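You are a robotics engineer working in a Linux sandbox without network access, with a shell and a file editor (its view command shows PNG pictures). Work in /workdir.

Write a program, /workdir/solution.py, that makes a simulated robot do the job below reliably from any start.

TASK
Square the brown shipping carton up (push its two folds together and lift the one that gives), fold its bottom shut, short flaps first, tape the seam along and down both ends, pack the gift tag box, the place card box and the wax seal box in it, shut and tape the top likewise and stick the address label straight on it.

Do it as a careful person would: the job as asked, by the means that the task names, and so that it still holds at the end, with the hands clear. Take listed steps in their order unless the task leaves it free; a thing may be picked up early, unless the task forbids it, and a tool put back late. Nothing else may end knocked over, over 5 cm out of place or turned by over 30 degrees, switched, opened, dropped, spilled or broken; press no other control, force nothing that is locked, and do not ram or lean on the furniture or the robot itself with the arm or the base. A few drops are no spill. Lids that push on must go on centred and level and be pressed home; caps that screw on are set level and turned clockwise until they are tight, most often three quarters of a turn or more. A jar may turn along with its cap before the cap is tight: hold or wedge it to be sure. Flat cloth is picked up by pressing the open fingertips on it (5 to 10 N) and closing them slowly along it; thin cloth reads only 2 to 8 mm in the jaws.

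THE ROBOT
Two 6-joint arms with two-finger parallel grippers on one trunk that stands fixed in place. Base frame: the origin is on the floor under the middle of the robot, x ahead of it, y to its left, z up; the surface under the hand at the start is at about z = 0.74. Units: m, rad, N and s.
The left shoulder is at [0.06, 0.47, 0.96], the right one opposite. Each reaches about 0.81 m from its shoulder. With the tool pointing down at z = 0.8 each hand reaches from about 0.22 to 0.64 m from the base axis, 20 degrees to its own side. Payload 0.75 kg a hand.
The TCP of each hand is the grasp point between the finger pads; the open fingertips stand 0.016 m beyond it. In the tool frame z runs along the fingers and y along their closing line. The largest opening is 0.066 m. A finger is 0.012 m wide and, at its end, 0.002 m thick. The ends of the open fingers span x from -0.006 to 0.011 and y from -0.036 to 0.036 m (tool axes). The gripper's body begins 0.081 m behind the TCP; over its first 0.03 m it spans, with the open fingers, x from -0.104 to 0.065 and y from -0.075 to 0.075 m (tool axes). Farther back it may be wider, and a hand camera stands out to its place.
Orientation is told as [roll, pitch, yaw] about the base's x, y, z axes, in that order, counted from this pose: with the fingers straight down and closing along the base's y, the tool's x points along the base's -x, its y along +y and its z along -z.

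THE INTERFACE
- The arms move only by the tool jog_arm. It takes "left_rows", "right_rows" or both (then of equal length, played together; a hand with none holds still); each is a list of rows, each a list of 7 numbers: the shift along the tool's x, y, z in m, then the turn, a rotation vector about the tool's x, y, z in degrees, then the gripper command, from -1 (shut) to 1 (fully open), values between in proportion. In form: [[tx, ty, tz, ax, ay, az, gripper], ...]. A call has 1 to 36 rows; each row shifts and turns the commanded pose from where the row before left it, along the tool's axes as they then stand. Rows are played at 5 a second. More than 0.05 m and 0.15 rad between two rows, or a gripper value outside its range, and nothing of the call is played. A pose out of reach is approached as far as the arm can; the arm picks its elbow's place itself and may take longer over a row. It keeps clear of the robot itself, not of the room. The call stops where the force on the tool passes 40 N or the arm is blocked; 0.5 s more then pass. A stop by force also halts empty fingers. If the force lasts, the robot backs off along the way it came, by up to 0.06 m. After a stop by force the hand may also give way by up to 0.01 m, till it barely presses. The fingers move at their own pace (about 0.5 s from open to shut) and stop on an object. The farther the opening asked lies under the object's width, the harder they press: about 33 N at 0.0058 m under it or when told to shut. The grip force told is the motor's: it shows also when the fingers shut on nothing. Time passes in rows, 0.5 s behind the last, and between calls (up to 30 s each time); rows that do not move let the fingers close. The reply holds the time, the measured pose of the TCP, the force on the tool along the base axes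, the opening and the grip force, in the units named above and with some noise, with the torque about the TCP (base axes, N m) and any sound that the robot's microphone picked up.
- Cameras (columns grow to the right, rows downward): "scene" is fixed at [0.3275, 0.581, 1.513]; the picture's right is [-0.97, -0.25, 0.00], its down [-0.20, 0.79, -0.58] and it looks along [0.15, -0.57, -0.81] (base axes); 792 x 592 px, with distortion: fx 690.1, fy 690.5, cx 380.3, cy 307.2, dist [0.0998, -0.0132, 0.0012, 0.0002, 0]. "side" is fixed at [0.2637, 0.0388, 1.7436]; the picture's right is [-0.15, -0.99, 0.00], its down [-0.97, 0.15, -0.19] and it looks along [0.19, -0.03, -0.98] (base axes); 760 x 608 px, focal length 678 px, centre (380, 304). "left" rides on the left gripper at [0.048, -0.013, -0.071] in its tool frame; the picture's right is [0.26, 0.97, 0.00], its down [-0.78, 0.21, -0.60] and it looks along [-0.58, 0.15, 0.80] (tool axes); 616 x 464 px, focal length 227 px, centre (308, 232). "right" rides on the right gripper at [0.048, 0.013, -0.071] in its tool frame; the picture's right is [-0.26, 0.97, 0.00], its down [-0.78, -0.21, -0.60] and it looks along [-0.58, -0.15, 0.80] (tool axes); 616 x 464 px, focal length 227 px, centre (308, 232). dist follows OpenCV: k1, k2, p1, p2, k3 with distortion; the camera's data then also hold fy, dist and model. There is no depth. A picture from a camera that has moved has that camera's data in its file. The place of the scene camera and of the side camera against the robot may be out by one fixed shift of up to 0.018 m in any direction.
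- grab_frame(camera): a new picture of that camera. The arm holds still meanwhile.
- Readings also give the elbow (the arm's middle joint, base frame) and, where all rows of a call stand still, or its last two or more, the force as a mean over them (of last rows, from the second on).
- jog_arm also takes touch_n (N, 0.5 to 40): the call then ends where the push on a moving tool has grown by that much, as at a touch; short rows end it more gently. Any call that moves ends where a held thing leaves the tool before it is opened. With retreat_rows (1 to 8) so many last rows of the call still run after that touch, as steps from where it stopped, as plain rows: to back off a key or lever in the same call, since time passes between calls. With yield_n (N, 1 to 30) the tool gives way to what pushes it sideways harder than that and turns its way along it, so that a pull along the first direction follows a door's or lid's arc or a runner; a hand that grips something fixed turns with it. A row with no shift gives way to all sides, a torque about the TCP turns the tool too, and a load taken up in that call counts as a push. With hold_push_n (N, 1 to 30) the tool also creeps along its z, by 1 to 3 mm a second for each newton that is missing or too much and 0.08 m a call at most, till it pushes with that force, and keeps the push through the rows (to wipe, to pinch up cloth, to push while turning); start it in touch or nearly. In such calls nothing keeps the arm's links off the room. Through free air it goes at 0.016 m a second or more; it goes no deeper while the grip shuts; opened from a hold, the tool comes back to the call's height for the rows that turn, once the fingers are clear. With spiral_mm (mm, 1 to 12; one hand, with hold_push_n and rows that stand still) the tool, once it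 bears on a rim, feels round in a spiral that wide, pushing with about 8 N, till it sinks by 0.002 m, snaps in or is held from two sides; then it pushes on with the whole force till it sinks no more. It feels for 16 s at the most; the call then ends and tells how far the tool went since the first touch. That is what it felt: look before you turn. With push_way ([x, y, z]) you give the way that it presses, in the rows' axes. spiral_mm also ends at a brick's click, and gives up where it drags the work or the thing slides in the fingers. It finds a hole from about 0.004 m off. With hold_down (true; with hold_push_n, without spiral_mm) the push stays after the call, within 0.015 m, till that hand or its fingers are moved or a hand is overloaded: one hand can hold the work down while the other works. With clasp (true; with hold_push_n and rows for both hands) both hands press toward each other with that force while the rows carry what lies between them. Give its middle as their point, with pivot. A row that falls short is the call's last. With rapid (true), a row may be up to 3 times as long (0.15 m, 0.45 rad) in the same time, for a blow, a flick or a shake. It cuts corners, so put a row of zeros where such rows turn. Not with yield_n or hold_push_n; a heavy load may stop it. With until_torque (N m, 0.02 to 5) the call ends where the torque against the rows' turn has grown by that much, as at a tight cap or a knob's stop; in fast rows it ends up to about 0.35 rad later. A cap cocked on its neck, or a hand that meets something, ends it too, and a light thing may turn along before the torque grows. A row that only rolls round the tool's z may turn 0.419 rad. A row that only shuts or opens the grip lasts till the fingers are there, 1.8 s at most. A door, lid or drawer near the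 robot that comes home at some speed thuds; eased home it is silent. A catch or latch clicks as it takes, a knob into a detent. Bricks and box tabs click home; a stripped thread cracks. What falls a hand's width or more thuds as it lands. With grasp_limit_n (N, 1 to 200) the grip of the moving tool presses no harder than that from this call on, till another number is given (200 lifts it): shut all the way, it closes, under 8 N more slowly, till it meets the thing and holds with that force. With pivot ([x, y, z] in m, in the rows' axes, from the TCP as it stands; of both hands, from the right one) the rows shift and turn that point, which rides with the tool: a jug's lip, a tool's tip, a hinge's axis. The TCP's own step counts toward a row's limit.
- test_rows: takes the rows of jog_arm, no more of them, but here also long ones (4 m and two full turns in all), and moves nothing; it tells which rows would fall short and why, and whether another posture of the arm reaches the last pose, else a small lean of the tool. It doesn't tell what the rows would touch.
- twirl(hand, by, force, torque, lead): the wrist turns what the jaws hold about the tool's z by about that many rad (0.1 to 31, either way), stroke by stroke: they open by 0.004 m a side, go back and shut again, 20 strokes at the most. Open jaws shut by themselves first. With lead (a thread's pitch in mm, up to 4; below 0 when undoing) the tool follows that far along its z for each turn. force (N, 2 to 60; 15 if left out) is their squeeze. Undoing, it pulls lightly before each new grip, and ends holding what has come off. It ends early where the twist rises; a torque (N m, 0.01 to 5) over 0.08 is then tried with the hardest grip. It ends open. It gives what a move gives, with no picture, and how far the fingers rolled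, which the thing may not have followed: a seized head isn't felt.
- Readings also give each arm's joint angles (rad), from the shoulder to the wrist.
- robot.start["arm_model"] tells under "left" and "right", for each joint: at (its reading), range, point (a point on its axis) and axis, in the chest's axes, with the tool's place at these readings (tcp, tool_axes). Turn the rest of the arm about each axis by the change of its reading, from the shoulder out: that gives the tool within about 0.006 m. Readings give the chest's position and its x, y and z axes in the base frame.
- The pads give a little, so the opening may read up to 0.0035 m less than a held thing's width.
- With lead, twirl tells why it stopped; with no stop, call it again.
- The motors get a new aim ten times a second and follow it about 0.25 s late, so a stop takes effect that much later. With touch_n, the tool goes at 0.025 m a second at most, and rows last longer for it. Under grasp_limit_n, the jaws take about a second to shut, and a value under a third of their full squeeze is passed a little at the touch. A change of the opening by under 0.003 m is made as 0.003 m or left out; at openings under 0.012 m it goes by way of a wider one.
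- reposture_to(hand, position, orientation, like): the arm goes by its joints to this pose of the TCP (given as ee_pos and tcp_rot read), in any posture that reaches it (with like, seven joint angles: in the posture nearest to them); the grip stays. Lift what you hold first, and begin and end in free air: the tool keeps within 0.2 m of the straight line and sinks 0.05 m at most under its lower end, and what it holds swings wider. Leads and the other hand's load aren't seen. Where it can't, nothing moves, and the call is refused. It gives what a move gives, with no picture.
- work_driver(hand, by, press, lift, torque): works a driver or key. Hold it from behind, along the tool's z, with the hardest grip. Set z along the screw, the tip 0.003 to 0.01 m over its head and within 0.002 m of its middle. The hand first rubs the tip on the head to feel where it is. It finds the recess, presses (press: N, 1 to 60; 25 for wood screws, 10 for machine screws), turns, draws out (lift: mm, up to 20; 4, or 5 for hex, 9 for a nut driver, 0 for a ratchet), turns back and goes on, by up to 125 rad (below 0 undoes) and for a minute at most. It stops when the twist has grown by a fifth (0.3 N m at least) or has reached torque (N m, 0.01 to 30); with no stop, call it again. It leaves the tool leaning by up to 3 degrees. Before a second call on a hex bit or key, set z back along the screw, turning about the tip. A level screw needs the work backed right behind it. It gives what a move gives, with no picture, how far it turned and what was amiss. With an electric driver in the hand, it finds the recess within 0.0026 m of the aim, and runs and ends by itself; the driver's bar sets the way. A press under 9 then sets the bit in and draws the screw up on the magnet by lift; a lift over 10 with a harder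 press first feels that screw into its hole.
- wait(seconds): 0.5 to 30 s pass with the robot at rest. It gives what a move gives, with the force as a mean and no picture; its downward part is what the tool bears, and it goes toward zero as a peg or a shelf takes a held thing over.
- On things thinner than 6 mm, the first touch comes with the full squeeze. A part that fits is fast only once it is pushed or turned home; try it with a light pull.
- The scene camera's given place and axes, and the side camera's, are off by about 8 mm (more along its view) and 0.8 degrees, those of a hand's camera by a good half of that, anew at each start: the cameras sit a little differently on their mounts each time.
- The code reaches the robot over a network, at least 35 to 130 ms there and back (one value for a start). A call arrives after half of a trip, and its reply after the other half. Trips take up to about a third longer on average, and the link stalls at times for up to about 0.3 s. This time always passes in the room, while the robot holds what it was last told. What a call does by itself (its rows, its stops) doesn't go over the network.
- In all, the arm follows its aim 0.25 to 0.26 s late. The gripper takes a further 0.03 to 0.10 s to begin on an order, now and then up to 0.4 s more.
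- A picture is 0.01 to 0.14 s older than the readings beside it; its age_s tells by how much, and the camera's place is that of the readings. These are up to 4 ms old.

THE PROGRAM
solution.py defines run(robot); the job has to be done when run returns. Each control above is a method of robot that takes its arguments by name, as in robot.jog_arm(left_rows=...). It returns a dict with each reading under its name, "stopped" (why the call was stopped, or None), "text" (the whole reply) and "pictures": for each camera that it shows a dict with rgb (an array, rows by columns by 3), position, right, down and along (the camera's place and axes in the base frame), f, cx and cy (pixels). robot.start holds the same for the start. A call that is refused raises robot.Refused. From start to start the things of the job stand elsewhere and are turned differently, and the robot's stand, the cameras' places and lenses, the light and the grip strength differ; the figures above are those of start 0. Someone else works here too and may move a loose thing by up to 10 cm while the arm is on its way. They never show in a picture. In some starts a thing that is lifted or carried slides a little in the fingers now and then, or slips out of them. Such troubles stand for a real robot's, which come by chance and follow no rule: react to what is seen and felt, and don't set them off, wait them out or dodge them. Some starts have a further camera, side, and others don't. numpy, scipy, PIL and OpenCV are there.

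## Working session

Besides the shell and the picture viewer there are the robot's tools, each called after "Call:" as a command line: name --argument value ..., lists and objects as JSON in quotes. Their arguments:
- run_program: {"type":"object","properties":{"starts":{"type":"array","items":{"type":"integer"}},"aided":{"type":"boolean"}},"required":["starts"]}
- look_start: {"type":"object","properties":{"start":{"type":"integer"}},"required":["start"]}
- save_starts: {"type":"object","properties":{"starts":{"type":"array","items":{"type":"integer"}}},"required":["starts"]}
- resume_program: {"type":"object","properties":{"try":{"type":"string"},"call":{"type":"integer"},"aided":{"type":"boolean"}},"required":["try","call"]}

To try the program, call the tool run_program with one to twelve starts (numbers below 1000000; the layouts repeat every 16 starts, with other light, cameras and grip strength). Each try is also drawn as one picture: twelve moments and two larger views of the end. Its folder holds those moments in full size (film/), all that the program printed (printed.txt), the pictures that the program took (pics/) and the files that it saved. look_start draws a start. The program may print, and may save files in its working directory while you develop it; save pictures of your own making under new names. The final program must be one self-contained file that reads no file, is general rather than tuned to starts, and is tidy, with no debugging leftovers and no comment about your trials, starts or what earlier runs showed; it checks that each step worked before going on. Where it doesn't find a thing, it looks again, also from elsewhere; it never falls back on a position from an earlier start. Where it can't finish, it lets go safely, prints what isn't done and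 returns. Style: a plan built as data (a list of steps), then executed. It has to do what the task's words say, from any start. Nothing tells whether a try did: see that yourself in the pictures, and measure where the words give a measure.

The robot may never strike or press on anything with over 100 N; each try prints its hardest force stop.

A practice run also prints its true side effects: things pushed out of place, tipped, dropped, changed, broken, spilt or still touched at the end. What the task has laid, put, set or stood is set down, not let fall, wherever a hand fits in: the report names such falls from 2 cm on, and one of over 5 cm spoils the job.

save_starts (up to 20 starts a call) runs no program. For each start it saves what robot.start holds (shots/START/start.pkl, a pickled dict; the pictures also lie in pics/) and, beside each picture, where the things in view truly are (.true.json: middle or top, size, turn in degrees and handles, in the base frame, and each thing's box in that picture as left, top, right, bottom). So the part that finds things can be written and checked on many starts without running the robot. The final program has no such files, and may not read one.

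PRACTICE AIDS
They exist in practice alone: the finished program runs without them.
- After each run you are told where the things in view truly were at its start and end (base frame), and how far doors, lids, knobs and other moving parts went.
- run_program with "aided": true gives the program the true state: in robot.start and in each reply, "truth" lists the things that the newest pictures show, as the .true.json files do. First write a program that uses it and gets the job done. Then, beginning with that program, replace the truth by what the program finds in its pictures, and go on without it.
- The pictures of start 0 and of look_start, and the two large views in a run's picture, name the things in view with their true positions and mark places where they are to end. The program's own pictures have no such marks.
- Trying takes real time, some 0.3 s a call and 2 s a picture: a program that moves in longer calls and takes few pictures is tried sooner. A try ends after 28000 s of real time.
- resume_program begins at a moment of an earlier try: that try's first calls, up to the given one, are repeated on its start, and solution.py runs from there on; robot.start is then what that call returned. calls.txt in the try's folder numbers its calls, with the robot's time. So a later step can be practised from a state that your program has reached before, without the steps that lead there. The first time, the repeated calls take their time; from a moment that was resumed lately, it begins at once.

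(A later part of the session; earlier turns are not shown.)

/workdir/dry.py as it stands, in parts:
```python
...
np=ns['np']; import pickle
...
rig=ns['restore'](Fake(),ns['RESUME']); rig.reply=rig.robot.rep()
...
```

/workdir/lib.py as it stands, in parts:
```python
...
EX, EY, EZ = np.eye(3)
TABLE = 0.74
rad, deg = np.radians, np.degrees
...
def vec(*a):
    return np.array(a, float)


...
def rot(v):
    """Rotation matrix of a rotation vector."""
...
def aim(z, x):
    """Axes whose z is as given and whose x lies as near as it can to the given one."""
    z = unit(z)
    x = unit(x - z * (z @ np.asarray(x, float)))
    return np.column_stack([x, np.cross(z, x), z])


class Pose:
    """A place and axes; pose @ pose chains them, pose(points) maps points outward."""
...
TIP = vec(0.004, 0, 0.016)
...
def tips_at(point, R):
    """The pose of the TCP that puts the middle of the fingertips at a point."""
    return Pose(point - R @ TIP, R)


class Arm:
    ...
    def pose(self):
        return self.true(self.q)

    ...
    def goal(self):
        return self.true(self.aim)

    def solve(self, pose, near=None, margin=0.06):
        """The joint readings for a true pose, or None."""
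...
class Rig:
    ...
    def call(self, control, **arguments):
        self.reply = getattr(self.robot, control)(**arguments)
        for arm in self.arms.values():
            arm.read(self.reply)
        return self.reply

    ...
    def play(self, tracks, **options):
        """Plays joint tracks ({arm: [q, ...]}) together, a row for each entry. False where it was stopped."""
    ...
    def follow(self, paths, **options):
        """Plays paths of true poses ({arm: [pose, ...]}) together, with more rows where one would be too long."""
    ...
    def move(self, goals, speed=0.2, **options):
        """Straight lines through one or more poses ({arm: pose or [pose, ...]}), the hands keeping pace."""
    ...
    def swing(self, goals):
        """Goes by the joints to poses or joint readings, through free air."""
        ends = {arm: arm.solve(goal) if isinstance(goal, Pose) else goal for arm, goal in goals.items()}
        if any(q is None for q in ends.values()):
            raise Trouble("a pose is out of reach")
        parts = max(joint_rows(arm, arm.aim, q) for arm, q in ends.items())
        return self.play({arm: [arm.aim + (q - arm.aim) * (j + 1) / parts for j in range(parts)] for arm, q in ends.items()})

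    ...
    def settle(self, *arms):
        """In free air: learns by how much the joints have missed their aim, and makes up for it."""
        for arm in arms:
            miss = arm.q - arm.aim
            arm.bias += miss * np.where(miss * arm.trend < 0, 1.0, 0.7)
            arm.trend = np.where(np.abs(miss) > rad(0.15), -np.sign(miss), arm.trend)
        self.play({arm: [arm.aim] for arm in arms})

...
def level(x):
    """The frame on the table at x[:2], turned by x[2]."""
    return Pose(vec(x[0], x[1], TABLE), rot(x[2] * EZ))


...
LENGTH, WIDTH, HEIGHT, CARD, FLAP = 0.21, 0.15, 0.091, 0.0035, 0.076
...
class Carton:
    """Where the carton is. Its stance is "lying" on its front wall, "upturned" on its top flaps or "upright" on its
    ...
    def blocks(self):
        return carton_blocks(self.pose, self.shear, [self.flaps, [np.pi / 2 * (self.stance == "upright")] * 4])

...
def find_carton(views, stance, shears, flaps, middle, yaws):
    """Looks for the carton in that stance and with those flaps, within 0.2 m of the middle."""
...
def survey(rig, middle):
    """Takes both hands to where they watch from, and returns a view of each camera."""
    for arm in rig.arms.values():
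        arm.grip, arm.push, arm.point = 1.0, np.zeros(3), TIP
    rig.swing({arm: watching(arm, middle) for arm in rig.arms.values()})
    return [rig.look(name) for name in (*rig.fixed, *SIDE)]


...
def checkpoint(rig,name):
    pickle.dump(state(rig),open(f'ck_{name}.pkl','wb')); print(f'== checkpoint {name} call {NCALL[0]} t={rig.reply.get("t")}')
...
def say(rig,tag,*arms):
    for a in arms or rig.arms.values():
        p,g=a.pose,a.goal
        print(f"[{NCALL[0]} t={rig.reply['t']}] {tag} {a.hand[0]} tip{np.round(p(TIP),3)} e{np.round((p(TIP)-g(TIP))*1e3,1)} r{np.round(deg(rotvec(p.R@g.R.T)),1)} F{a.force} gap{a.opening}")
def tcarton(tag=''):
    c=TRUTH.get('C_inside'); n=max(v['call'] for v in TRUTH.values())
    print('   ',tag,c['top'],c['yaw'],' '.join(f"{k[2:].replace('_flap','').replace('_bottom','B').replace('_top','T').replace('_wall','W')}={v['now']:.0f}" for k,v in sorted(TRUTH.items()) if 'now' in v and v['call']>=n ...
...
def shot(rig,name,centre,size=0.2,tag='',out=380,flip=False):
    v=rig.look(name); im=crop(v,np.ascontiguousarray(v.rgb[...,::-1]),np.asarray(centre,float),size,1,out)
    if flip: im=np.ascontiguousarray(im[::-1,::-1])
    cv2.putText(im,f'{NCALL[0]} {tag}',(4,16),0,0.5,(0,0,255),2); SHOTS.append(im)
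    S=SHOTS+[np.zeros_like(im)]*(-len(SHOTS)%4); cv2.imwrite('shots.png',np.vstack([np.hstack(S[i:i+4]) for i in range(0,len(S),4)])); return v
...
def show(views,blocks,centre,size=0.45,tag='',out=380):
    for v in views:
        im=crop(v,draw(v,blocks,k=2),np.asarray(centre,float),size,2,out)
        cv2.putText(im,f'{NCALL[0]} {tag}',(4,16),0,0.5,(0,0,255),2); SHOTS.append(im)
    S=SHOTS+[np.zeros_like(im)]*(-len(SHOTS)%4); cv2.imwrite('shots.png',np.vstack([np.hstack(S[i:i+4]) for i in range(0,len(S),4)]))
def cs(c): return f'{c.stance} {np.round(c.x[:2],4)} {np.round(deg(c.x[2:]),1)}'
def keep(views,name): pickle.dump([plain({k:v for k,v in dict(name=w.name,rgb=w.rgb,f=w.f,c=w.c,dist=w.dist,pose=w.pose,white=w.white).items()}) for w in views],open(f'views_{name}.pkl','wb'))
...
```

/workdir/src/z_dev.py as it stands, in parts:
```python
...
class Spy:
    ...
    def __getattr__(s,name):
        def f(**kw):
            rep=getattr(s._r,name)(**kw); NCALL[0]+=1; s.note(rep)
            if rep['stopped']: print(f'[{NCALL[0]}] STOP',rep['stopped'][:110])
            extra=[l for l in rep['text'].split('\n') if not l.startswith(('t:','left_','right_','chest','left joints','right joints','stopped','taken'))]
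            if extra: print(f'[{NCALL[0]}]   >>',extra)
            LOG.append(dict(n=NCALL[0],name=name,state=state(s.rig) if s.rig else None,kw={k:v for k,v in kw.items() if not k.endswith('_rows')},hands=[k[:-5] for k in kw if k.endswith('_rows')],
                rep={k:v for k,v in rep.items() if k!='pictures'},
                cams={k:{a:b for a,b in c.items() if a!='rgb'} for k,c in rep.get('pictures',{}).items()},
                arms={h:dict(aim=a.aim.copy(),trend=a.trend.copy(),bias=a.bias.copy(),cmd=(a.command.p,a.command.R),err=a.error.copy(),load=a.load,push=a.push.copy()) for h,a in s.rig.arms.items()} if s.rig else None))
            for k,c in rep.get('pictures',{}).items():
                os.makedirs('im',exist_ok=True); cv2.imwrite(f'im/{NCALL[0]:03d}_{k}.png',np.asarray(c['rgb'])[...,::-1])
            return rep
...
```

View /workdir/v/s.png

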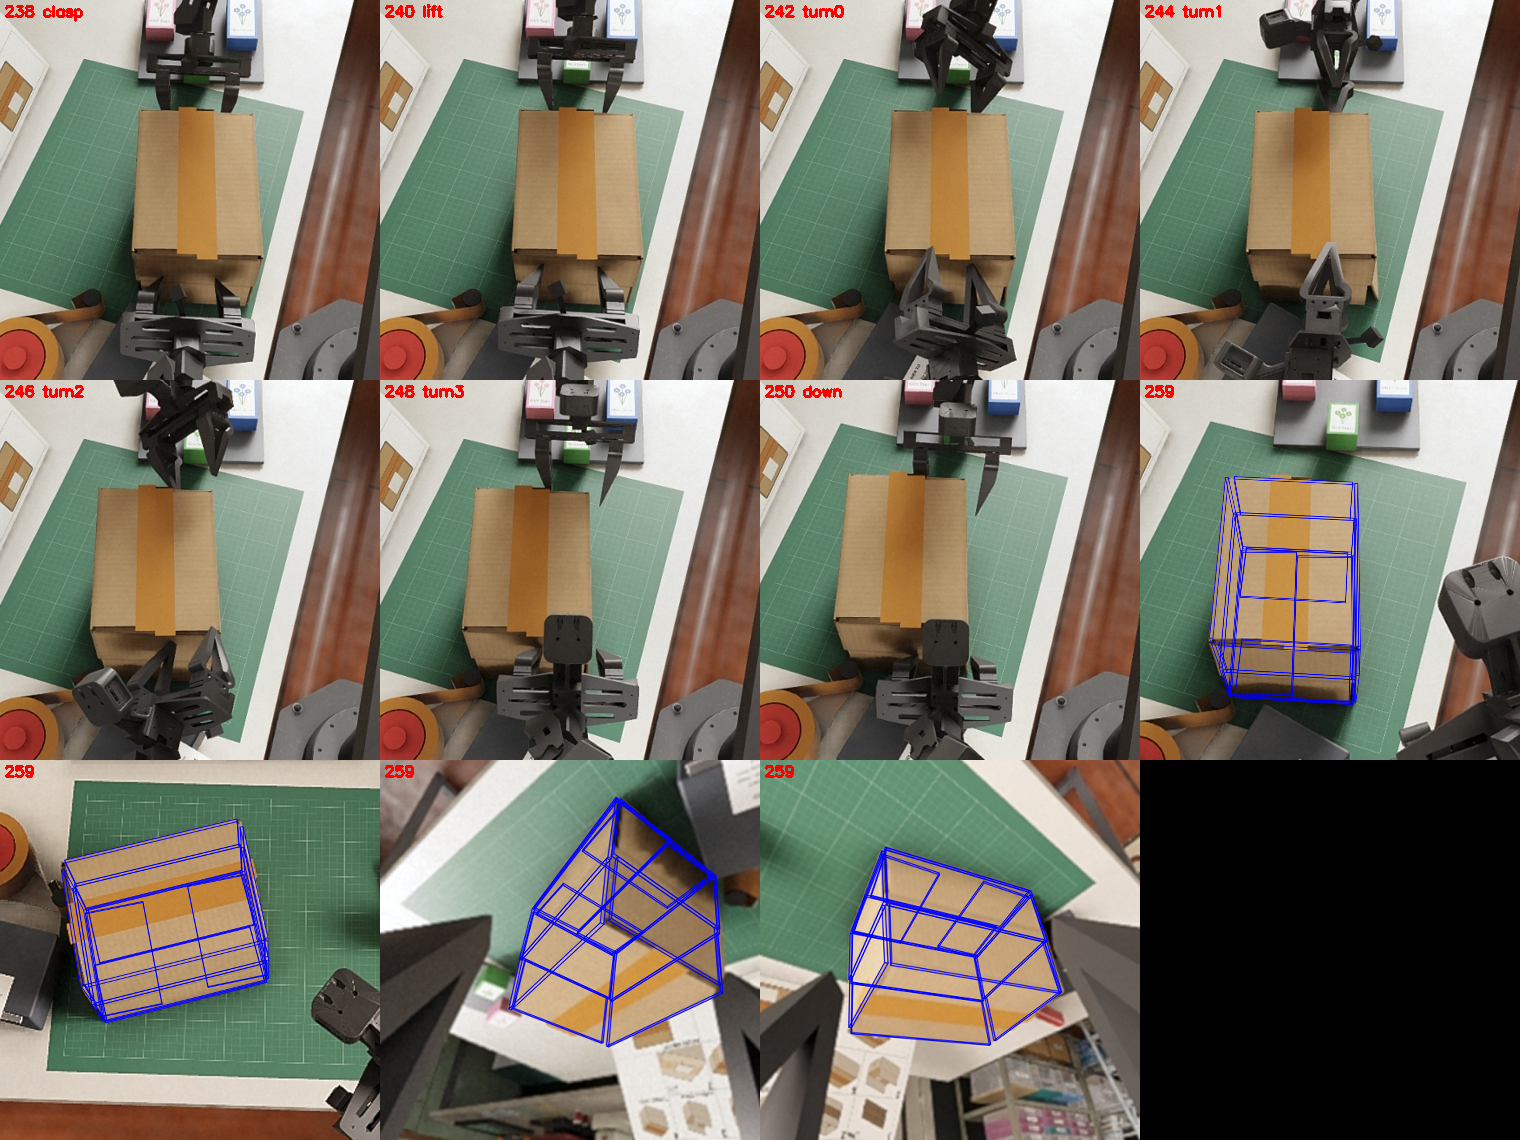

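```bash
cd /workdir; cat > e.py <<'EOF'
RESUME='/workdir/runs/046_start15/ck_taped.pkl'
def main(rig):
    L,R=rig.left,rig.right; A=(L,R)
    c=Carton('upturned',rig.cx); u=c.u
    def hand(a,z,beta,roll,off=0):
        F=(c.level+(z-TABLE)*EZ); f=vec(a.side,0,0); b=rad(beta)
        return F@tips_at(-f*(LENGTH/2+CARD+off+0.003*abs(np.sin(b))),aim(f*np.cos(b)-EZ*np.sin(b),rot(rad(roll)*EX)@EZ))
    def ez(tag): print(tag,[np.round((a.pose(TIP)-a.goal(TIP))*1e3,1) for a in A],[a.force for a in A],TRUTH['C_inside']['top'],rig.reply.get('heard'))
    first=True
    for grip,beta,roll,F in ((1,35,0,25),(-1,35,90,15),(1,3,180,15),(-1,3,180,15)):
        print('---',grip,beta,roll,F)
        for a in A: a.grip=grip
        if first: rig.swing({a:a.solve(hand(a,0.93,45,0,0.04),vec(0,0,0,1.3,1,1)) for a in A}); first=False
        rig.move({a:hand(a,0.95,beta,roll,0.03) for a in A},0.3)
        rig.move({a:hand(a,0.9,beta,roll,0.015) for a in A}); rig.settle(L,R)
        rig.move({a:hand(a,0.9,beta,roll,0) for a in A},0.05); ez('at')
        for f in (F/3,F):
            for a in A: a.push=f*a.side*u
            rig.play({a:[a.aim]*2 for a in A})
        ez('clasp')
        low=0.875 if beta>10 else 0.885
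        rig.move({a:hand(a,low,beta,roll) for a in A},0.04); ez('down')
        rig.move({a:hand(a,0.905,beta,roll) for a in A},0.04); shot(rig,'scene',vec(0.44,0.04,0.88),0.5,'up'); ez('up')
        rig.move({a:hand(a,low,beta,roll) for a in A},0.04); ez('down')
        for f in (F/3,0):
            for a in A: a.push=f*a.side*u
            rig.play({a:[a.aim]*2 for a in A})
        rig.move({a:[hand(a,0.89,beta,roll,0.02),hand(a,0.95,beta,roll,0.03)] for a in A})
EOF
./mk e.py && python3 dry.py
```

```text
dry ok, t= 63.00000000000001
```

Call:
resume_program --try "046_start15" --call 230 --aided true

```text
start 15: the program ran to its end; ended at 393 s after 53 calls; force stops 0; side effects: none; picture: runs/049_start15/film.png
truly, at the start (base frame, m): brown shipping carton middle [0.482, 0.034, 0.742], turned -87.0 degrees; gift tag box middle [0.605, -0.354, 0.764], turned -165.0 degrees; brown shipping carton inside top [0.443, 0.032, 0.818], turned -87.0 degrees; place card box middle [0.462, -0.381, 0.763], turned -165.0 degrees; wax seal box middle [0.513, -0.29, 0.766], turned -165.0 degrees; address label middle [0.383, 0.266, 0.815], turned -103.0 degrees; brown shipping carton left bottom flap middle [0.401, 0.06, 0.748], turned to 0.0 degrees (shut 90.0, open 0.0); brown shipping carton front bottom flap middle [0.399, 0.029, 0.742], turned to 0.0 degrees (shut 90.0, open 0.0); brown shipping carton left wall middle [0.481, 0.064, 0.748], turned to 2.0 degrees (shut 90.0, open 0.0); label feeder middle [0.427, 0.256, 0.777], turned -103.0 degrees; brown shipping carton back bottom flap middle [0.406, -0.12, 0.751], turned to 0.0 degrees (shut 90.0, open 0.0); brown shipping carton left top flap middle [0.561, 0.068, 0.748],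 turned to 0.0 degrees (shut 90.0, open 0.0); brown shipping carton front top flap middle [0.566, 0.038, 0.742], turned to 0.0 degrees (shut 90.0, open 0.0); brown shipping carton back wall middle [0.49, -0.116, 0.751], turned to 178.0 degrees (shut 90.0, open 0.0); brown shipping carton back top flap middle [0.574, -0.112, 0.751], turned to 0.0 degrees (shut 90.0, open 0.0); red tape gun middle [0.58, 0.33, 0.769], turned -90.0 degrees
truly, at the end (base frame, m): brown shipping carton middle [0.371, 0.021, 0.861], turned -72.0 degrees; gift tag box middle [0.605, -0.354, 0.764], turned -165.0 degrees; brown shipping carton inside top [0.444, 0.044, 0.901], turned -72.0 degrees; place card box middle [0.462, -0.381, 0.763], turned -165.0 degrees; wax seal box middle [0.511, -0.267, 0.766], turned -166.0 degrees; address label middle [0.383, 0.266, 0.815], turned -103.0 degrees; brown shipping carton right bottom flap middle [0.467, -0.024, 0.903], turned to 90.8 degrees (shut 90.0, open 0.0); brown shipping carton left bottom flap middle [0.422, 0.106, 0.902], turned to 91.1 degrees (shut 90.0, open 0.0); brown shipping carton right wall middle [0.477, -0.061, 0.861], turned to 87.4 degrees (shut 90.0, open 0.0); brown shipping carton left wall middle [0.413, 0.143, 0.861], turned to 87.4 degrees (shut 90.0, open 0.0); brown shipping carton front bottom flap middle [0.407, 0.033, 0.907], turned to 90.3 degrees (shut 90.0, open 0.0); brown shipping carton back bottom flap middle [0.482, 0.05, 0.907], turned to 90.3 degrees (shut 90.0, open 0.0); brown shipping carton left top flap middle [0.413, 0.143, 0.782], turned to 0.2 degrees (shut 90.0, open 0.0); label feeder middle [0.427, 0.256, 0.777], turned -103.0 degrees; brown shipping carton back wall middle [0.519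, 0.061, 0.861], turned to 92.6 degrees (shut 90.0, open 0.0); brown shipping carton front top flap middle [0.37, 0.021, 0.778], turned to -1.2 degrees (shut 90.0, open 0.0)
truly, parts that move: brown shipping carton left bottom flap turns from 90 (shut) to 0 (open) degrees: 0 at the start, 0 to 91.3 on the way, 91.1 at the end; brown shipping carton front bottom flap turns from 90 (shut) to 0 (open) degrees: 0 at the start, 0 to 90.4 on the way, 90.3 at the end; brown shipping carton left wall turns from 90 (shut) to 0 (open) degrees: 2 at the start, 2 to 87.4 on the way, 87.4 at the end; brown shipping carton back bottom flap turns from 90 (shut) to 0 (open) degrees: 0 at the start, 0 to 90.3 on the way, 90.3 at the end; brown shipping carton left top flap turns from 90 (shut) to 0 (open) degrees: 0 at the start, 0 to 0.2 on the way, 0.2 at the end; brown shipping carton front top flap turns from 90 (shut) to 0 (open) degrees: 0 at the start, -1.2 to 1 on the way, -1.2 at the end; brown shipping carton back wall turns from 90 (shut) to 0 (open) degrees: 178 at the start, 92.6 to 178 on the way, 92.6 at the end; brown shipping carton back top flap turns from 90 (shut) to 0 (open) degrees: 0 at the start, 0 to 0 on the way, 0 at the end
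```

```bash
cd /workdir; ./last
```

```text
## runs/049_start15
--- 1 35 0 25
at [array([ 2.4,  1. , -0.6]), array([ 3.3, -2.2, -1.3])] [array([-5.9,  6.8,  2.9]), array([-8.5, -6. ,  2. ])] [0.433, 0.04, 0.901] None
[237] STOP stopped in row 2 (right hand): the arm was blocked (hand on something outside); the commanded pose is now the 
[237]   >> ['stops so far: 1']
clasp [array([0., 0., 0.]), array([0., 0., 0.])] [array([0.7, 0.5, 1.2]), array([-5.4, -2.9, -0.3])] [0.435, 0.041, 0.901] None
[238] STOP stopped in row 4 (right hand): the arm was blocked (hand on something outside); the commanded pose is now the 
[238]   >> ['stops so far: 2']
down [array([0., 0., 0.]), array([0., 0., 0.])] [array([ 0.3, -0.6,  0. ]), array([-3. , -0.8, -2.3])] [0.438, 0.039, 0.901] None
[239] STOP stopped in row 2 (right hand): the arm was blocked (hand on something outside); the commanded pose is now the 
[239]   >> ['stops so far: 3']
up [array([0., 0., 0.]), array([0., 0., 0.])] [array([-1.4, -0.6,  1.3]), array([-6.9, -3.2, -1.3])] [0.431, 0.039, 0.901] None
[241] STOP stopped in row 5 (right hand): the arm was blocked (hand on something outside); the commanded pose is now the 
[241]   >> ['stops so far: 4']
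down [array([0., 0., 0.]), array([0., 0., 0.])] [array([ 1.4, -0.4,  2.8]), array([-0.4, -1.1,  0.7])] [0.441, 0.041, 0.901] None
[242]   >> ['stops so far: 4']
[243]   >> ['stops so far: 4']
[244]   >> ['stops so far: 4']
--- -1 35 90 15
[245]   >> ['stops so far: 4']
[246]   >> ['stops so far: 4']
[247]   >> ['stops so far: 4']
[248]   >> ['stops so far: 4']
at [array([ 1.1,  0.3, -0.4]), array([1.4, 0.8, 0. ])] [array([-6.5,  4.2,  2.2]), array([-7.9, -4.8,  1.5])] [0.439, 0.043, 0.901] None
[249]   >> ['stops so far: 4']
[250]   >> ['stops so far: 4']
clasp [array([ 2.4, -0.2, -0.3]), array([ 4.1,  2. , -0.1])] [array([-6.9, 16.1,  2.3]), array([  7.4, -14.1,   1.9])] [0.439, 0.044, 0.901] None
[251]   >> ['stops so far: 4']
down [array([ 1.5, -0.3,  2.4]), array([ 1.2,  1.1, -0.9])] [array([-1.4, 12.3,  5.1]), array([  4.8, -13. ,   3.1])] [0.44, 0.044, 0.901] None
[252]   >> ['stops so far: 4']
up [array([-0.2,  0.1, -0.4]), array([-0.3,  2.2, -4.2])] [array([-4.9, 14.7, -7.8]), array([  4.2, -12.4,  -7.4])] [0.438, 0.044, 0.928] None
[254]   >> ['stops so far: 4']
down [array([ 0.5, -0.4,  1.3]), array([1.1, 1.5, 0.6])] [array([-2.8, 14.2,  7.4]), array([  3.5, -14.9,   4.4])] [0.439, 0.044, 0.901] None
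[255]   >> ['stops so far: 4']
[256]   >> ['stops so far: 4']
[257]   >> ['stops so far: 4']
--- 1 3 180 15
[258]   >> ['stops so far: 4']
[259]   >> ['stops so far: 4']
[260]   >> ['stops so far: 4']
[261]   >> ['stops so far: 4']
at [array([ 0.8,  0.4, -0.2]), array([ 1.8, -0.8, -0.1])] [array([-6.1,  4. ,  3.3]), array([-8.3, -5.5,  3.4])] [0.44, 0.043, 0.901] None
[262]   >> ['stops so far: 4']
[263]   >> ['stops so far: 4']
clasp [array([ 1.5,  0.6, -0.4]), array([ 3.6, -1. , -0.2])] [array([-6.7, 16.5,  2.7]), array([  3.5, -15.3,   2.6])] [0.441, 0.043, 0.901] None
[264]   >> ['stops so far: 4']
down [array([ 3.8,  0.7, 14.4]), array([ 5.5, -0.7, 14.6])] [array([-12.3,  24. ,  17.5]), array([ -2.9, -20.2,  12.9])] [0.442, 0.044, 0.901] None
[265]   >> ['stops so far: 4']
up [array([-0.4,  0. ,  0.1]), array([ 0.3, -1.4, -4.3])] [array([ 3.3, 10.1, -9. ]), array([14.4, -8.7, -7.3])] [0.438, 0.043, 0.905] None
[267]   >> ['stops so far: 4']
down [array([ 3. ,  1.2, 13.8]), array([ 4.3, -0.2, 14.2])] [array([-11.7,  23.6,  16.2]), array([ -4.1, -20.2,  12. ])] [0.441, 0.044, 0.901] None
[268]   >> ['stops so far: 4']
[269]   >> ['stops so far: 4']
[270]   >> ['stops so far: 4']
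--- -1 3 180 15
[271]   >> ['stops so far: 4']
[272]   >> ['stops so far: 4']
[273]   >> ['stops so far: 4']
[274]   >> ['stops so far: 4']
at [array([ 0. ,  1.2, -1.2]), array([ 1.5, -0.8, -0.4])] [array([-5.3,  2.7,  4.4]), array([-8.3, -5.2,  4.2])] [0.442, 0.044, 0.901] None
[275]   >> ['stops so far: 4']
[276]   >> ['stops so far: 4']
clasp [array([ 1.1,  0.6, -1.2]), array([ 3.8, -0.5, -0.2])] [array([-7.2, 16.5,  3. ]), array([  1.2, -16.2,   2.7])] [0.443, 0.044, 0.901] None
[277]   >> ['stops so far: 4']
down [array([ 4.3,  1.3, 13.6]), array([ 7.3,  0.3, 14.4])] [array([-11. ,  20.3,  16.6]), array([ -3.6, -17.1,  12.6])] [0.446, 0.045, 0.901] None
[278]   >> ['stops so far: 4']
up [array([-2.8, -0.6, -0.4]), array([ 0.6, -1.2, -5.4])] [array([ 3.7,  9. , -9.1]), array([11.5, -9.4, -7.9])] [0.439, 0.043, 0.904] None
[280]   >> ['stops so far: 4']
down [array([ 2.3,  1.1, 13.4]), array([ 7.2,  0.8, 14.3])] [array([-13.5,  22.3,  17.2]), array([ -2.4, -16.3,  11.7])] [0.445, 0.045, 0.901] None
[281]   >> ['stops so far: 4']
[282]   >> ['stops so far: 4']
[283]   >> ['stops so far: 4']
```

```bash
cd /workdir; sed -i "s/if not l.startswith(('t:',/if not l.startswith(('stops so far','t:',/" src/z_dev.py; cat > e.py <<'EOF'
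RESUME='/workdir/runs/046_start15/ck_taped.pkl'
def main(rig):
    L,R=rig.left,rig.right; A=(L,R)
    c=Carton('upturned',rig.cx); u=c.u
    def hand(a,z,beta,roll,off=0):
        F=(c.level+(z-TABLE)*EZ); f=vec(a.side,0,0); b=rad(beta)
        return F@tips_at(-f*(LENGTH/2+CARD+off+0.003*abs(np.sin(b))),aim(f*np.cos(b)-EZ*np.sin(b),rot(rad(roll)*EX)@EZ))
    def ez(tag): print(tag,np.round((R.pose(TIP)-R.goal(TIP))*1e3,1),R.force,TRUTH['C_inside']['top'])
    rig.swing({a:a.solve(hand(a,0.93,45,0,0.04),vec(0,0,0,1.3,1,1)) for a in A})
    rig.move({L:hand(L,0.875,40,0,0.01)}); rig.move({L:hand(L,0.875,40,0,0.0)})
    F=12
    for grip,beta,roll in ((1,35,0),(1,25,0),(1,15,0),(-1,35,90),(-1,15,90),(-1,5,90),(1,-6,180),(1,0,180),(1,6,180),(1,12,180),(1,20,180),(1,35,180)):
        R.grip=grip
        rig.move({R:hand(R,0.888,beta,roll,0.012)},0.3)
        rig.move({R:hand(R,0.885,beta,roll,0)},0.05)
        for a in A: a.push=F*a.side*u
        rig.play({a:[a.aim]*2 for a in A})
        rig.move({R:hand(R,0.870,beta,roll)},0.04); ez(f'{grip} {beta} {roll}')
        for a in A: a.push=0*u
        rig.play({a:[a.aim]*2 for a in A})
        rig.move({R:hand(R,0.885,beta,roll,0.012)})
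EOF
./mk e.py && python3 dry.py
```

```text
dry ok, t= 82.79999999999997
```

Call:
resume_program --try "046_start15" --call 230 --aided true

```text
start 15: the program ran to its end; ended at 412 s after 75 calls; force stops 0; side effects: order left is still touched; picture: runs/050_start15/film.png
truly, at the start (base frame, m): brown shipping carton middle [0.482, 0.034, 0.742], turned -87.0 degrees; gift tag box middle [0.605, -0.354, 0.764], turned -165.0 degrees; brown shipping carton inside top [0.443, 0.032, 0.818], turned -87.0 degrees; place card box middle [0.462, -0.381, 0.763], turned -165.0 degrees; wax seal box middle [0.513, -0.29, 0.766], turned -165.0 degrees; address label middle [0.383, 0.266, 0.815], turned -103.0 degrees; brown shipping carton left bottom flap middle [0.401, 0.06, 0.748], turned to 0.0 degrees (shut 90.0, open 0.0); brown shipping carton front bottom flap middle [0.399, 0.029, 0.742], turned to 0.0 degrees (shut 90.0, open 0.0); brown shipping carton left wall middle [0.481, 0.064, 0.748], turned to 2.0 degrees (shut 90.0, open 0.0); label feeder middle [0.427, 0.256, 0.777], turned -103.0 degrees; brown shipping carton back bottom flap middle [0.406, -0.12, 0.751], turned to 0.0 degrees (shut 90.0, open 0.0); brown shipping carton left top flap middle [0.561, 0.068, 0.748], turned to 0.0 degrees (shut 90.0, open 0.0); brown shipping carton front top flap middle [0.566, 0.038, 0.742], turned to 0.0 degrees (shut 90.0, open 0.0); brown shipping carton back wall middle [0.49, -0.116, 0.751], turned to 178.0 degrees (shut 90.0, open 0.0); brown shipping carton back top flap middle [0.574, -0.112, 0.751], turned to 0.0 degrees (shut 90.0, open 0.0); red tape gun middle [0.58, 0.33, 0.769], turned -90.0 degrees
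truly, at the end (base frame, m): brown shipping carton middle [0.402, 0.023, 0.861], turned -72.0 degrees; gift tag box middle [0.605, -0.354, 0.764], turned -165.0 degrees; brown shipping carton inside top [0.475, 0.047, 0.901], turned -72.0 degrees; place card box middle [0.462, -0.381, 0.763], turned -165.0 degrees; wax seal box middle [0.511, -0.267, 0.766], turned -166.0 degrees; address label middle [0.383, 0.266, 0.815], turned -103.0 degrees; brown shipping carton left wall middle [0.443, 0.146, 0.861], turned to 87.4 degrees (shut 90.0, open 0.0); brown shipping carton right wall middle [0.51, -0.057, 0.861], turned to 87.4 degrees (shut 90.0, open 0.0); brown shipping carton left bottom flap middle [0.453, 0.109, 0.902], turned to 91.2 degrees (shut 90.0, open 0.0); brown shipping carton right bottom flap middle [0.499, -0.02, 0.903], turned to 90.8 degrees (shut 90.0, open 0.0); brown shipping carton left top flap middle [0.443, 0.146, 0.782], turned to 0.2 degrees (shut 90.0, open 0.0); brown shipping carton front bottom flap middle [0.438, 0.035, 0.907], turned to 89.9 degrees (shut 90.0, open 0.0); brown shipping carton right top flap middle [0.509, -0.057, 0.782], turned to 0.0 degrees (shut 90.0, open 0.0); label feeder middle [0.427, 0.256, 0.777], turned -103.0 degrees; brown shipping carton back bottom flap middle [0.514, 0.053, 0.907], turned to 90.2 degrees (shut 90.0, open 0.0); brown shipping carton front top flap middle [0.402, 0.023, 0.778], turned to -0.8 degrees (shut 90.0, open 0.0)
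truly, parts that move: brown shipping carton left bottom flap turns from 90 (shut) to 0 (open) degrees: 0 at the start, 0 to 91.3 on the way, 91.2 at the end; brown shipping carton front bottom flap turns from 90 (shut) to 0 (open) degrees: 0 at the start, 0 to 90 on the way, 89.9 at the end; brown shipping carton left wall turns from 90 (shut) to 0 (open) degrees: 2 at the start, 2 to 87.4 on the way, 87.4 at the end; brown shipping carton back bottom flap turns from 90 (shut) to 0 (open) degrees: 0 at the start, 0 to 90.3 on the way, 90.2 at the end; brown shipping carton left top flap turns from 90 (shut) to 0 (open) degrees: 0 at the start, 0 to 0.2 on the way, 0.2 at the end; brown shipping carton front top flap turns from 90 (shut) to 0 (open) degrees: 0 at the start, -3.6 to 1 on the way, -0.8 at the end; brown shipping carton back wall turns from 90 (shut) to 0 (open) degrees: 178 at the start, 92.6 to 178 on the way, 92.6 at the end; brown shipping carton back top flap turns from 90 (shut) to 0 (open) degrees: 0 at the start, 0 to 0 on the way, 0 at the end
```

```bash
cd /workdir; ./last
```

```text
## runs/050_start15
1 35 0 [ 5.9 -4.5  0.6] [  6.2 -12.4   2.6] [0.426, 0.036, 0.901]
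1 25 0 [ 7.3 -4.   2.5] [ -1.2 -16.5   2.5] [0.426, 0.036, 0.901]
1 15 0 [11.5 -3.5 16.9] [ -3.8 -20.1  13.8] [0.436, 0.038, 0.901]
-1 35 90 [ 6.5 -2.9  1.7] [  5.9 -12.6   4.7] [0.435, 0.037, 0.901]
-1 15 90 [11.4 -2.4 16.3] [ -5.4 -19.6  13.2] [0.445, 0.04, 0.901]
-1 5 90 [11.4 -3.1 17.2] [ -5.4 -18.2  14.4] [0.452, 0.042, 0.901]
1 -6 180 [ 9.4 -4.7 16.5] [ -4.8 -20.   14.2] [0.458, 0.043, 0.901]
1 0 180 [ 8.9 -4.2 16.4] [ -3.3 -19.5  15.5] [0.462, 0.044, 0.901]
1 6 180 [11.5 -4.2 17.4] [ -4.  -19.5  15. ] [0.471, 0.046, 0.901]
1 12 180 [12.4 -1.2 15.4] [ -5.1 -16.6  11.6] [0.476, 0.049, 0.901]
1 20 180 [ 9.8 -2.9  4.1] [  2.4 -13.8   2.5] [0.474, 0.048, 0.901]
1 35 180 [ 7.6 -3.5  0.2] [  5.9 -11.5   3.7] [0.475, 0.048, 0.901]
```

```bash
cd /workdir; cat > e.py <<'EOF'
RESUME='/workdir/runs/046_start15/ck_taped.pkl'
def main(rig):
    L,R=rig.left,rig.right
    c=Carton('upturned',rig.cx); u=c.u
    def hand(a,z,th,beta,off=0):
        F=(c.level+(z-TABLE)*EZ)@Pose(R=rot(rad(th)*EX)); f=vec(a.side,0,0); b=rad(beta)
        return F@tips_at(-f*(LENGTH/2+CARD+off+0.004*abs(np.sin(b))),aim(f*np.cos(b)-EZ*np.sin(b),EZ))
    A=(L,R); Z=0.84
    def ez(tag): print(tag,[np.round((a.pose(TIP)-a.goal(TIP))*1e3,1) for a in A],[a.force for a in A],TRUTH['C_inside']['top'])
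    def press(F):
        for a in A: a.push=F*a.side*u
        rig.play({a:[a.aim]*2 for a in A})
    rig.swing({a:a.solve(hand(a,0.93,0,45,0.04),vec(0,0,0,1.3,1,1)) for a in A})
    rig.move({a:hand(a,Z,0,42,0.02) for a in A}); rig.settle(L,R)
    rig.move({a:hand(a,Z,0,42,0.0) for a in A},0.04)
    for F in (12,14,16,18,20):
        press(F)
        rig.move({a:hand(a,Z+0.015,0,42) for a in A},0.05); rig.call('wait',seconds=2); ez(F)
        rig.move({a:hand(a,Z,0,42) for a in A},0.05)
    rig.move({a:[hand(a,Z+0.03,0,42),hand(a,0.925,0,8)] for a in A},0.08); ez('lift'); shot(rig,'scene',vec(0.44,0.04,0.88),0.5,'lift')
    if TRUTH['C_inside']['top'][2]<0.95: return
    ts=np.linspace(0,1,25)
    P={a:[hand(a,0.925,180*t,np.interp(t,[0,0.3,0.7,1],[8,0,0,-8])) for t in ts] for a in A}
    for k in range(2):
        rig.follow({a:P[a][1+12*k:13+12*k] for a in A}); ez(f'turn{k}'); shot(rig,'scene',vec(0.44,0.04,0.88),0.5,f'turn{k}')
    rig.move({a:hand(a,0.87,180,-15) for a in A},0.08); ez('low');  shot(rig,'scene',vec(0.44,0.04,0.85),0.5,'low')
    rig.move({a:[hand(a,0.84,180,-42),hand(a,0.74+0.911-Z-0.003,180,-42)] for a in A},0.06); ez('down'); shot(rig,'scene',vec(0.44,0.04,0.85),0.5,'down')
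    press(8); press(0)
    rig.move({a:[hand(a,0.82,180,-42,0.02),hand(a,0.97,180,-42,0.04)] for a in A})
    views=survey(rig,c.x); keep(views,'upright')
    c,s=find_carton(views,'upright',[rad(90)],[0]*4,c.x,[c.x[2]]); print(cs(c),s); tcarton()
    show(views[:3],c.blocks(),vec(0.45,0.02,0.85))
    rig.cx=c.x; checkpoint(rig,'upright')
EOF
./mk e.py && python3 dry.py
```

```text
dry ok, t= 37.0
```

Call:
resume_program --try "046_start15" --call 230 --aided true

```text
start 15: the program ran to its end; ended at 369 s after 26 calls; force stops 0; side effects: none; picture: runs/051_start15/film.png
truly, at the start (base frame, m): brown shipping carton middle [0.482, 0.034, 0.742], turned -87.0 degrees; gift tag box middle [0.605, -0.354, 0.764], turned -165.0 degrees; brown shipping carton inside top [0.443, 0.032, 0.818], turned -87.0 degrees; place card box middle [0.462, -0.381, 0.763], turned -165.0 degrees; wax seal box middle [0.513, -0.29, 0.766], turned -165.0 degrees; address label middle [0.383, 0.266, 0.815], turned -103.0 degrees; brown shipping carton left bottom flap middle [0.401, 0.06, 0.748], turned to 0.0 degrees (shut 90.0, open 0.0); brown shipping carton front bottom flap middle [0.399, 0.029, 0.742], turned to 0.0 degrees (shut 90.0, open 0.0); brown shipping carton left wall middle [0.481, 0.064, 0.748], turned to 2.0 degrees (shut 90.0, open 0.0); label feeder middle [0.427, 0.256, 0.777], turned -103.0 degrees; brown shipping carton back bottom flap middle [0.406, -0.12, 0.751], turned to 0.0 degrees (shut 90.0, open 0.0); brown shipping carton left top flap middle [0.561, 0.068, 0.748], turned to 0.0 degrees (shut 90.0, open 0.0); brown shipping carton front top flap middle [0.566, 0.038, 0.742], turned to 0.0 degrees (shut 90.0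, open 0.0); brown shipping carton back wall middle [0.49, -0.116, 0.751], turned to 178.0 degrees (shut 90.0, open 0.0); brown shipping carton back top flap middle [0.574, -0.112, 0.751], turned to 0.0 degrees (shut 90.0, open 0.0); red tape gun middle [0.58, 0.33, 0.769], turned -90.0 degrees
truly, at the end (base frame, m): brown shipping carton middle [0.351, 0.011, 0.861], turned -73.0 degrees; gift tag box middle [0.605, -0.354, 0.764], turned -165.0 degrees; brown shipping carton inside top [0.424, 0.033, 0.901], turned -73.0 degrees; place card box middle [0.462, -0.381, 0.763], turned -165.0 degrees; wax seal box middle [0.511, -0.267, 0.766], turned -166.0 degrees; address label middle [0.383, 0.266, 0.815], turned -103.0 degrees; brown shipping carton right bottom flap middle [0.447, -0.035, 0.903], turned to 90.8 degrees (shut 90.0, open 0.0); brown shipping carton left bottom flap middle [0.404, 0.096, 0.902], turned to 91.3 degrees (shut 90.0, open 0.0); brown shipping carton front bottom flap middle [0.387, 0.022, 0.907], turned to 90.3 degrees (shut 90.0, open 0.0); brown shipping carton left wall middle [0.394, 0.133, 0.861], turned to 87.5 degrees (shut 90.0, open 0.0); brown shipping carton back bottom flap middle [0.463, 0.039, 0.907], turned to 90.3 degrees (shut 90.0, open 0.0); brown shipping carton right wall middle [0.456, -0.072, 0.861], turned to 87.5 degrees (shut 90.0, open 0.0); brown shipping carton back wall middle [0.5, 0.05, 0.861], turned to 92.5 degrees (shut 90.0, open 0.0); brown shipping carton left top flap middle [0.394, 0.133, 0.782], turned to 0.1 degrees (shut 90.0, open 0.0); brown shipping carton right top flap middle [0.456, -0.072, 0.782], turned to 0.1 degrees (shut 90.0, open 0.0); brown shipping carton front top flap middle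 [0.352, 0.011, 0.778], turned to 1.6 degrees (shut 90.0, open 0.0)
truly, parts that move: brown shipping carton left bottom flap turns from 90 (shut) to 0 (open) degrees: 0 at the start, 0 to 91.3 on the way, 91.3 at the end; brown shipping carton front bottom flap turns from 90 (shut) to 0 (open) degrees: 0 at the start, 0 to 90.3 on the way, 90.3 at the end; brown shipping carton left wall turns from 90 (shut) to 0 (open) degrees: 2 at the start, 2 to 87.5 on the way, 87.5 at the end; brown shipping carton back bottom flap turns from 90 (shut) to 0 (open) degrees: 0 at the start, 0 to 90.3 on the way, 90.3 at the end; brown shipping carton left top flap turns from 90 (shut) to 0 (open) degrees: 0 at the start, 0 to 0.2 on the way, 0.1 at the end; brown shipping carton front top flap turns from 90 (shut) to 0 (open) degrees: 0 at the start, 0 to 1.6 on the way, 1.6 at the end; brown shipping carton back wall turns from 90 (shut) to 0 (open) degrees: 178 at the start, 92.5 to 178 on the way, 92.5 at the end; brown shipping carton back top flap turns from 90 (shut) to 0 (open) degrees: 0 at the start, 0 to 0 on the way, 0 at the end
```

```bash
cd /workdir; ./last
```

```text
## runs/051_start15
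12 [array([-0.9, -0.2, -0.3]), array([ 2.6, -1.4,  0.3])] [array([-3.2, 12.3, -6.3]), array([  5.1, -11.1,  -5.4])] [0.426, 0.039, 0.901]
14 [array([-2.7, -0.5, -0.9]), array([ 2.1, -1.7, -0.7])] [array([-3. , 14.4, -6.1]), array([  6.7, -12.6,  -5.2])] [0.426, 0.039, 0.901]
16 [array([-1.4,  0.1, -1.9]), array([ 2.5, -1.1, -1.5])] [array([-5.2, 16.8, -6.5]), array([  8.3, -14.6,  -5.8])] [0.426, 0.04, 0.901]
18 [array([-3.1, -0.5, -2.3]), array([ 3.3, -1. ,  1.1])] [array([-5.3, 18.8, -7.2]), array([ 13.5, -15. ,  -5.6])] [0.426, 0.04, 0.901]
[251] STOP stopped in row 2 (right hand): the arm was blocked (hand on something outside); the commanded pose is now the 
[252] STOP stopped in row 2 (right hand): the arm was blocked (hand on something outside); the commanded pose is now the 
20 [array([-0.2,  0. , -0.1]), array([ 0. , -0.2, -0.1])] [array([ 0.8, -1.2,  0.8]), array([-1.2,  0. ,  0.1])] [0.428, 0.036, 0.901]
[254] STOP stopped in row 3 (right hand): the arm was blocked (hand on something outside); the commanded pose is now the 
lift [array([-20.1, -25.2,  14.3]), array([-50.5,  48.2,  18. ])] [array([ 0.7, -0.9,  4.3]), array([-0.7,  1. ,  3.4])] [0.424, 0.033, 0.901]
```

View /workdir/v/s.png

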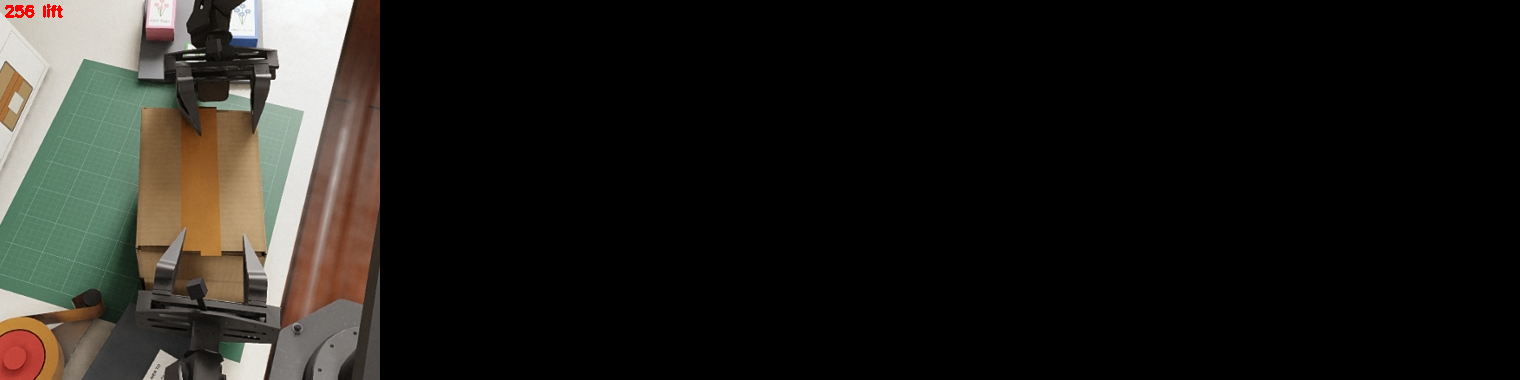

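```bash
cd /workdir; cat > e.py <<'EOF'
RESUME='/workdir/runs/046_start15/ck_taped.pkl'
def main(rig):
    L,R=rig.left,rig.right
    c=Carton('upturned',rig.cx); u,w=c.u,c.w
    P=vec(0,WIDTH/2+CARD,0); A=(L,R)
    def hand(a,th,back=0,off=0):
        F=(c.level+-back*w)@Pose(P,rot(-rad(th)*EX)); f=vec(a.side,0,0)
        G=F(vec(-a.side*(LENGTH/2+CARD+off)-0.057/np.tan(c.shear),-WIDTH+0.015,0.15))
        b=rad(10); z=a.side*u*np.cos(b)-EZ*np.sin(b)
        return tips_at(G,aim(z,F.R@EY))
    def ez(tag): print(tag,[np.round((a.pose(TIP)-a.goal(TIP))*1e3,1) for a in A],[a.force for a in A],TRUTH['C_inside']['top'],[np.round(deg(a.aim)) for a in A])
    def press(F):
        for a in A: a.push=F*a.side*u
        rig.play({a:[a.aim]*2 for a in A})
    for a in A: a.grip=-1
    rig.swing({a:a.solve(hand(a,0,0,0.04)+0.1*EZ,vec(0,0,0,-1.3,-1.3,-1)) for a in A})
    rig.move({a:hand(a,0,0,0.015) for a in A}); rig.settle(L,R)
    rig.move({a:hand(a,0) for a in A},0.04); press(8); ez('clasp'); shot(rig,'scene',vec(0.44,0.04,0.88),0.6,'clasp')
    B=0.15
    rig.follow({a:[hand(a,t) for t in (4,8,12,16)] for a in A}); rig.move({a:hand(a,16,B) for a in A},0.1); ez('dragged'); shot(rig,'scene',vec(0.44,0.04,0.88),0.6,'dragged')
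    rig.follow({a:[hand(a,t,B) for t in range(20,56,5)] for a in A}); ez('55'); shot(rig,'scene',vec(0.44,0.04,0.88),0.6,'55')
    rig.follow({a:[hand(a,t,B) for t in (60,65,70,75,80,84,87,90)] for a in A}); ez('90'); shot(rig,'scene',vec(0.44,0.04,0.88),0.6,'90')
    press(0)
    rig.move({a:[hand(a,90,B,0.025),hand(a,90,B,0.04)+0.12*EZ] for a in A})
    views=survey(rig,c.x); keep(views,'tipped'); tcarton()
    mid=c.level.p+(0.0785-B+FLAP+HEIGHT/2)*w
    c,s=find_carton(views,'lying',[rad(90)],[0]*4,mid,[c.x[2]]); print(cs(c),s,mid); tcarton()
    show(views,c.blocks(),vec(0.45,0.02,0.85))
    rig.cx=c.x; checkpoint(rig,'tipped')
    u,v=c.u,c.w
    top=WIDTH*np.sin(c.shear)+CARD/2
    al=rad(25)
    G=tips_at(vec(-0.01,-0.1215+0.026,top),aim(vec(np.sin(al),np.cos(al),0),-vec(np.cos(al),-np.sin(al),0)))
    P0=c.pose@G; back=-0.045*P0.R[:,2]
    L.grip=0.2
    rig.swing({L:L.solve(P0+(back+0.08*EZ),vec(0,0,0,-2,1.3,1))}); rig.move({L:P0+back}); rig.settle(L)
    rig.move({L:P0},0.08); say(rig,'at',L); shot(rig,'scene',P0.p,0.4,'at')
    rig.grip({L:-1},3); say(rig,'grip',L); tcarton()
    piv=vec(0,0.049,-CARD); p0=c.pose(piv); p1=vec(0.41,0.0,TABLE)-0.078*v
    def held(th):
        Rm=c.pose.R@rot(-rad(th)*EX)
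        s=np.clip((th-10)/55,0,1)
        return Pose(p0+(p1-p0)*s-Rm@piv,Rm)@G
    for a,b in ((0,45),(45,90)):
        rig.move({L:[held(t) for t in np.arange(a+5,b+1,5)]},0.1); say(rig,f'th{b}',L); shot(rig,'scene',vec(0.48,0,0.85),0.5,f'{b}'); tcarton()
    rig.grip({L:0.3},2); rig.move({L:L.goal+-0.06*L.goal.R[:,2]},0.1)
    views=survey(rig,vec(0.42,0.02)); keep(views,'upright')
    c,s=find_carton(views,'upright',[rad(90)],[0]*4,vec(0.42,0.02),[c.x[2]]); print(cs(c),s); tcarton()
    show(views[1:2],c.blocks(),vec(0.42,0.02,0.85))
    rig.cx=c.x; checkpoint(rig,'upright')
EOF
./mk e.py && python3 dry.py -v | tail -30
```

```text
clasp [array([-0.,  0., -0.]), array([-0., -0., -0.])] [array([0., 0., 0.]), array([0., 0., 0.])] [0.428, 0.04, 0.901] [array([ 29.,  23., 138., -49., -67., -75.]), array([ 27.,  40., 100., -92., -74., -49.])]
dragged [array([ 0., -0., -0.]), array([0., 0., 0.])] [array([0., 0., 0.]), array([0., 0., 0.])] [0.428, 0.04, 0.901] [array([ 49.,  10., 152., -28., -64., -65.]), array([ 30.,  23., 125., -87., -73., -43.])]
55 [array([-0.,  0., -0.]), array([-0.,  0., -0.])] [array([0., 0., 0.]), array([0., 0., 0.])] [0.428, 0.04, 0.901] [array([ 25.,  15., 134., -59., -62.,  -8.]), array([ 26.,  37.,  91., -96., -75.,  16.])]
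90 [array([ 0., -0., -0.]), array([-0.,  0.,  0.])] [array([0., 0., 0.]), array([0., 0., 0.])] [0.428, 0.04, 0.901] [array([ 15.,  35., 113., -69., -66.,  31.]), array([  24.,   64.,   49., -100.,  -78.,   67.])]
     [0.428, 0.04, 0.901] -76.0 backB=90 backW=93 frontB=90 frontT=1 leftB=91 leftT=0 leftW=87 rightB=91 rightT=0 rightW=87
lying [ 0.4918 -0.0321] [-86.2  91.4  -0.    0.   -0.    0. ] 0.11461318051575932 [0.4823 0.0496 0.74  ]
     [0.428, 0.04, 0.901] -76.0 backB=90 backW=93 frontB=90 frontT=1 leftB=91 leftT=0 leftW=87 rightB=91 rightT=0 rightW=87
== checkpoint tipped call 230 t=24.0
[230 t=30.8] at l tip[ 0.396 -0.028  0.895] e[0. 0. 0.] r[-0.  0.  0.] F[0. 0. 0.] gap0.02
[230 t=32.0] grip l tip[ 0.396 -0.028  0.895] e[0. 0. 0.] r[-0.  0.  0.] F[0. 0. 0.] gap0.02
     [0.428, 0.04, 0.901] -76.0 backB=90 backW=93 frontB=90 frontT=1 leftB=91 leftT=0 leftW=87 rightB=91 rightT=0 rightW=87
[230 t=36.2] th45 l tip[ 0.415 -0.003  0.952] e[-0.  0. -0.] r[ 0. -0.  0.] F[0. 0. 0.] gap0.02
     [0.428, 0.04, 0.901] -76.0 backB=90 backW=93 frontB=90 frontT=1 leftB=91 leftT=0 leftW=87 rightB=91 rightT=0 rightW=87
[230 t=40.4] th90 l tip[0.486 0.015 0.884] e[-0. -0.  0.] r[0. 0. 0.] F[0. 0. 0.] gap0.02
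     [0.428, 0.04, 0.901] -76.0 backB=90 backW=93 frontB=90 frontT=1 leftB=91 leftT=0 leftW=87 rightB=91 rightT=0 rightW=87
upright [ 0.4478 -0.033 ] [-86.4  90.2   0.    0.    0.   -0.1] 0.20994475138121546
     [0.428, 0.04, 0.901] -76.0 backB=90 backW=93 frontB=90 frontT=1 leftB=91 leftT=0 leftW=87 rightB=91 rightT=0 rightW=87
== checkpoint upright call 230 t=44.8
dry ok, t= 44.80000000000001
```

```bash
cd /workdir; sed -i 's/B=0.15/B=0.11/' e.py; ./mk e.py && python3 dry.py
```

```text
         ~~~~~~~~~~^^^^^
  File "solution.py", line 994, in main
    rig.follow({a:[hand(a,t,B) for t in (60,65,70,75,80,84,87,90)] for a in A}); ez('90'); shot(rig,'scene',vec(0.44,0.04,0.88),0.6,'90')
    ~~~~~~~~~~^^^^^^^^^^^^^^^^^^^^^^^^^^^^^^^^^^^^^^^^^^^^^^^^^^^^^^^^^^^^^^^^^
  File "solution.py", line 461, in follow
    raise Trouble(f"the {arm.hand} hand can't reach {np.round(pose.p, 3)}")
Trouble: the right hand can't reach [ 0.564 -0.055  0.897]
```

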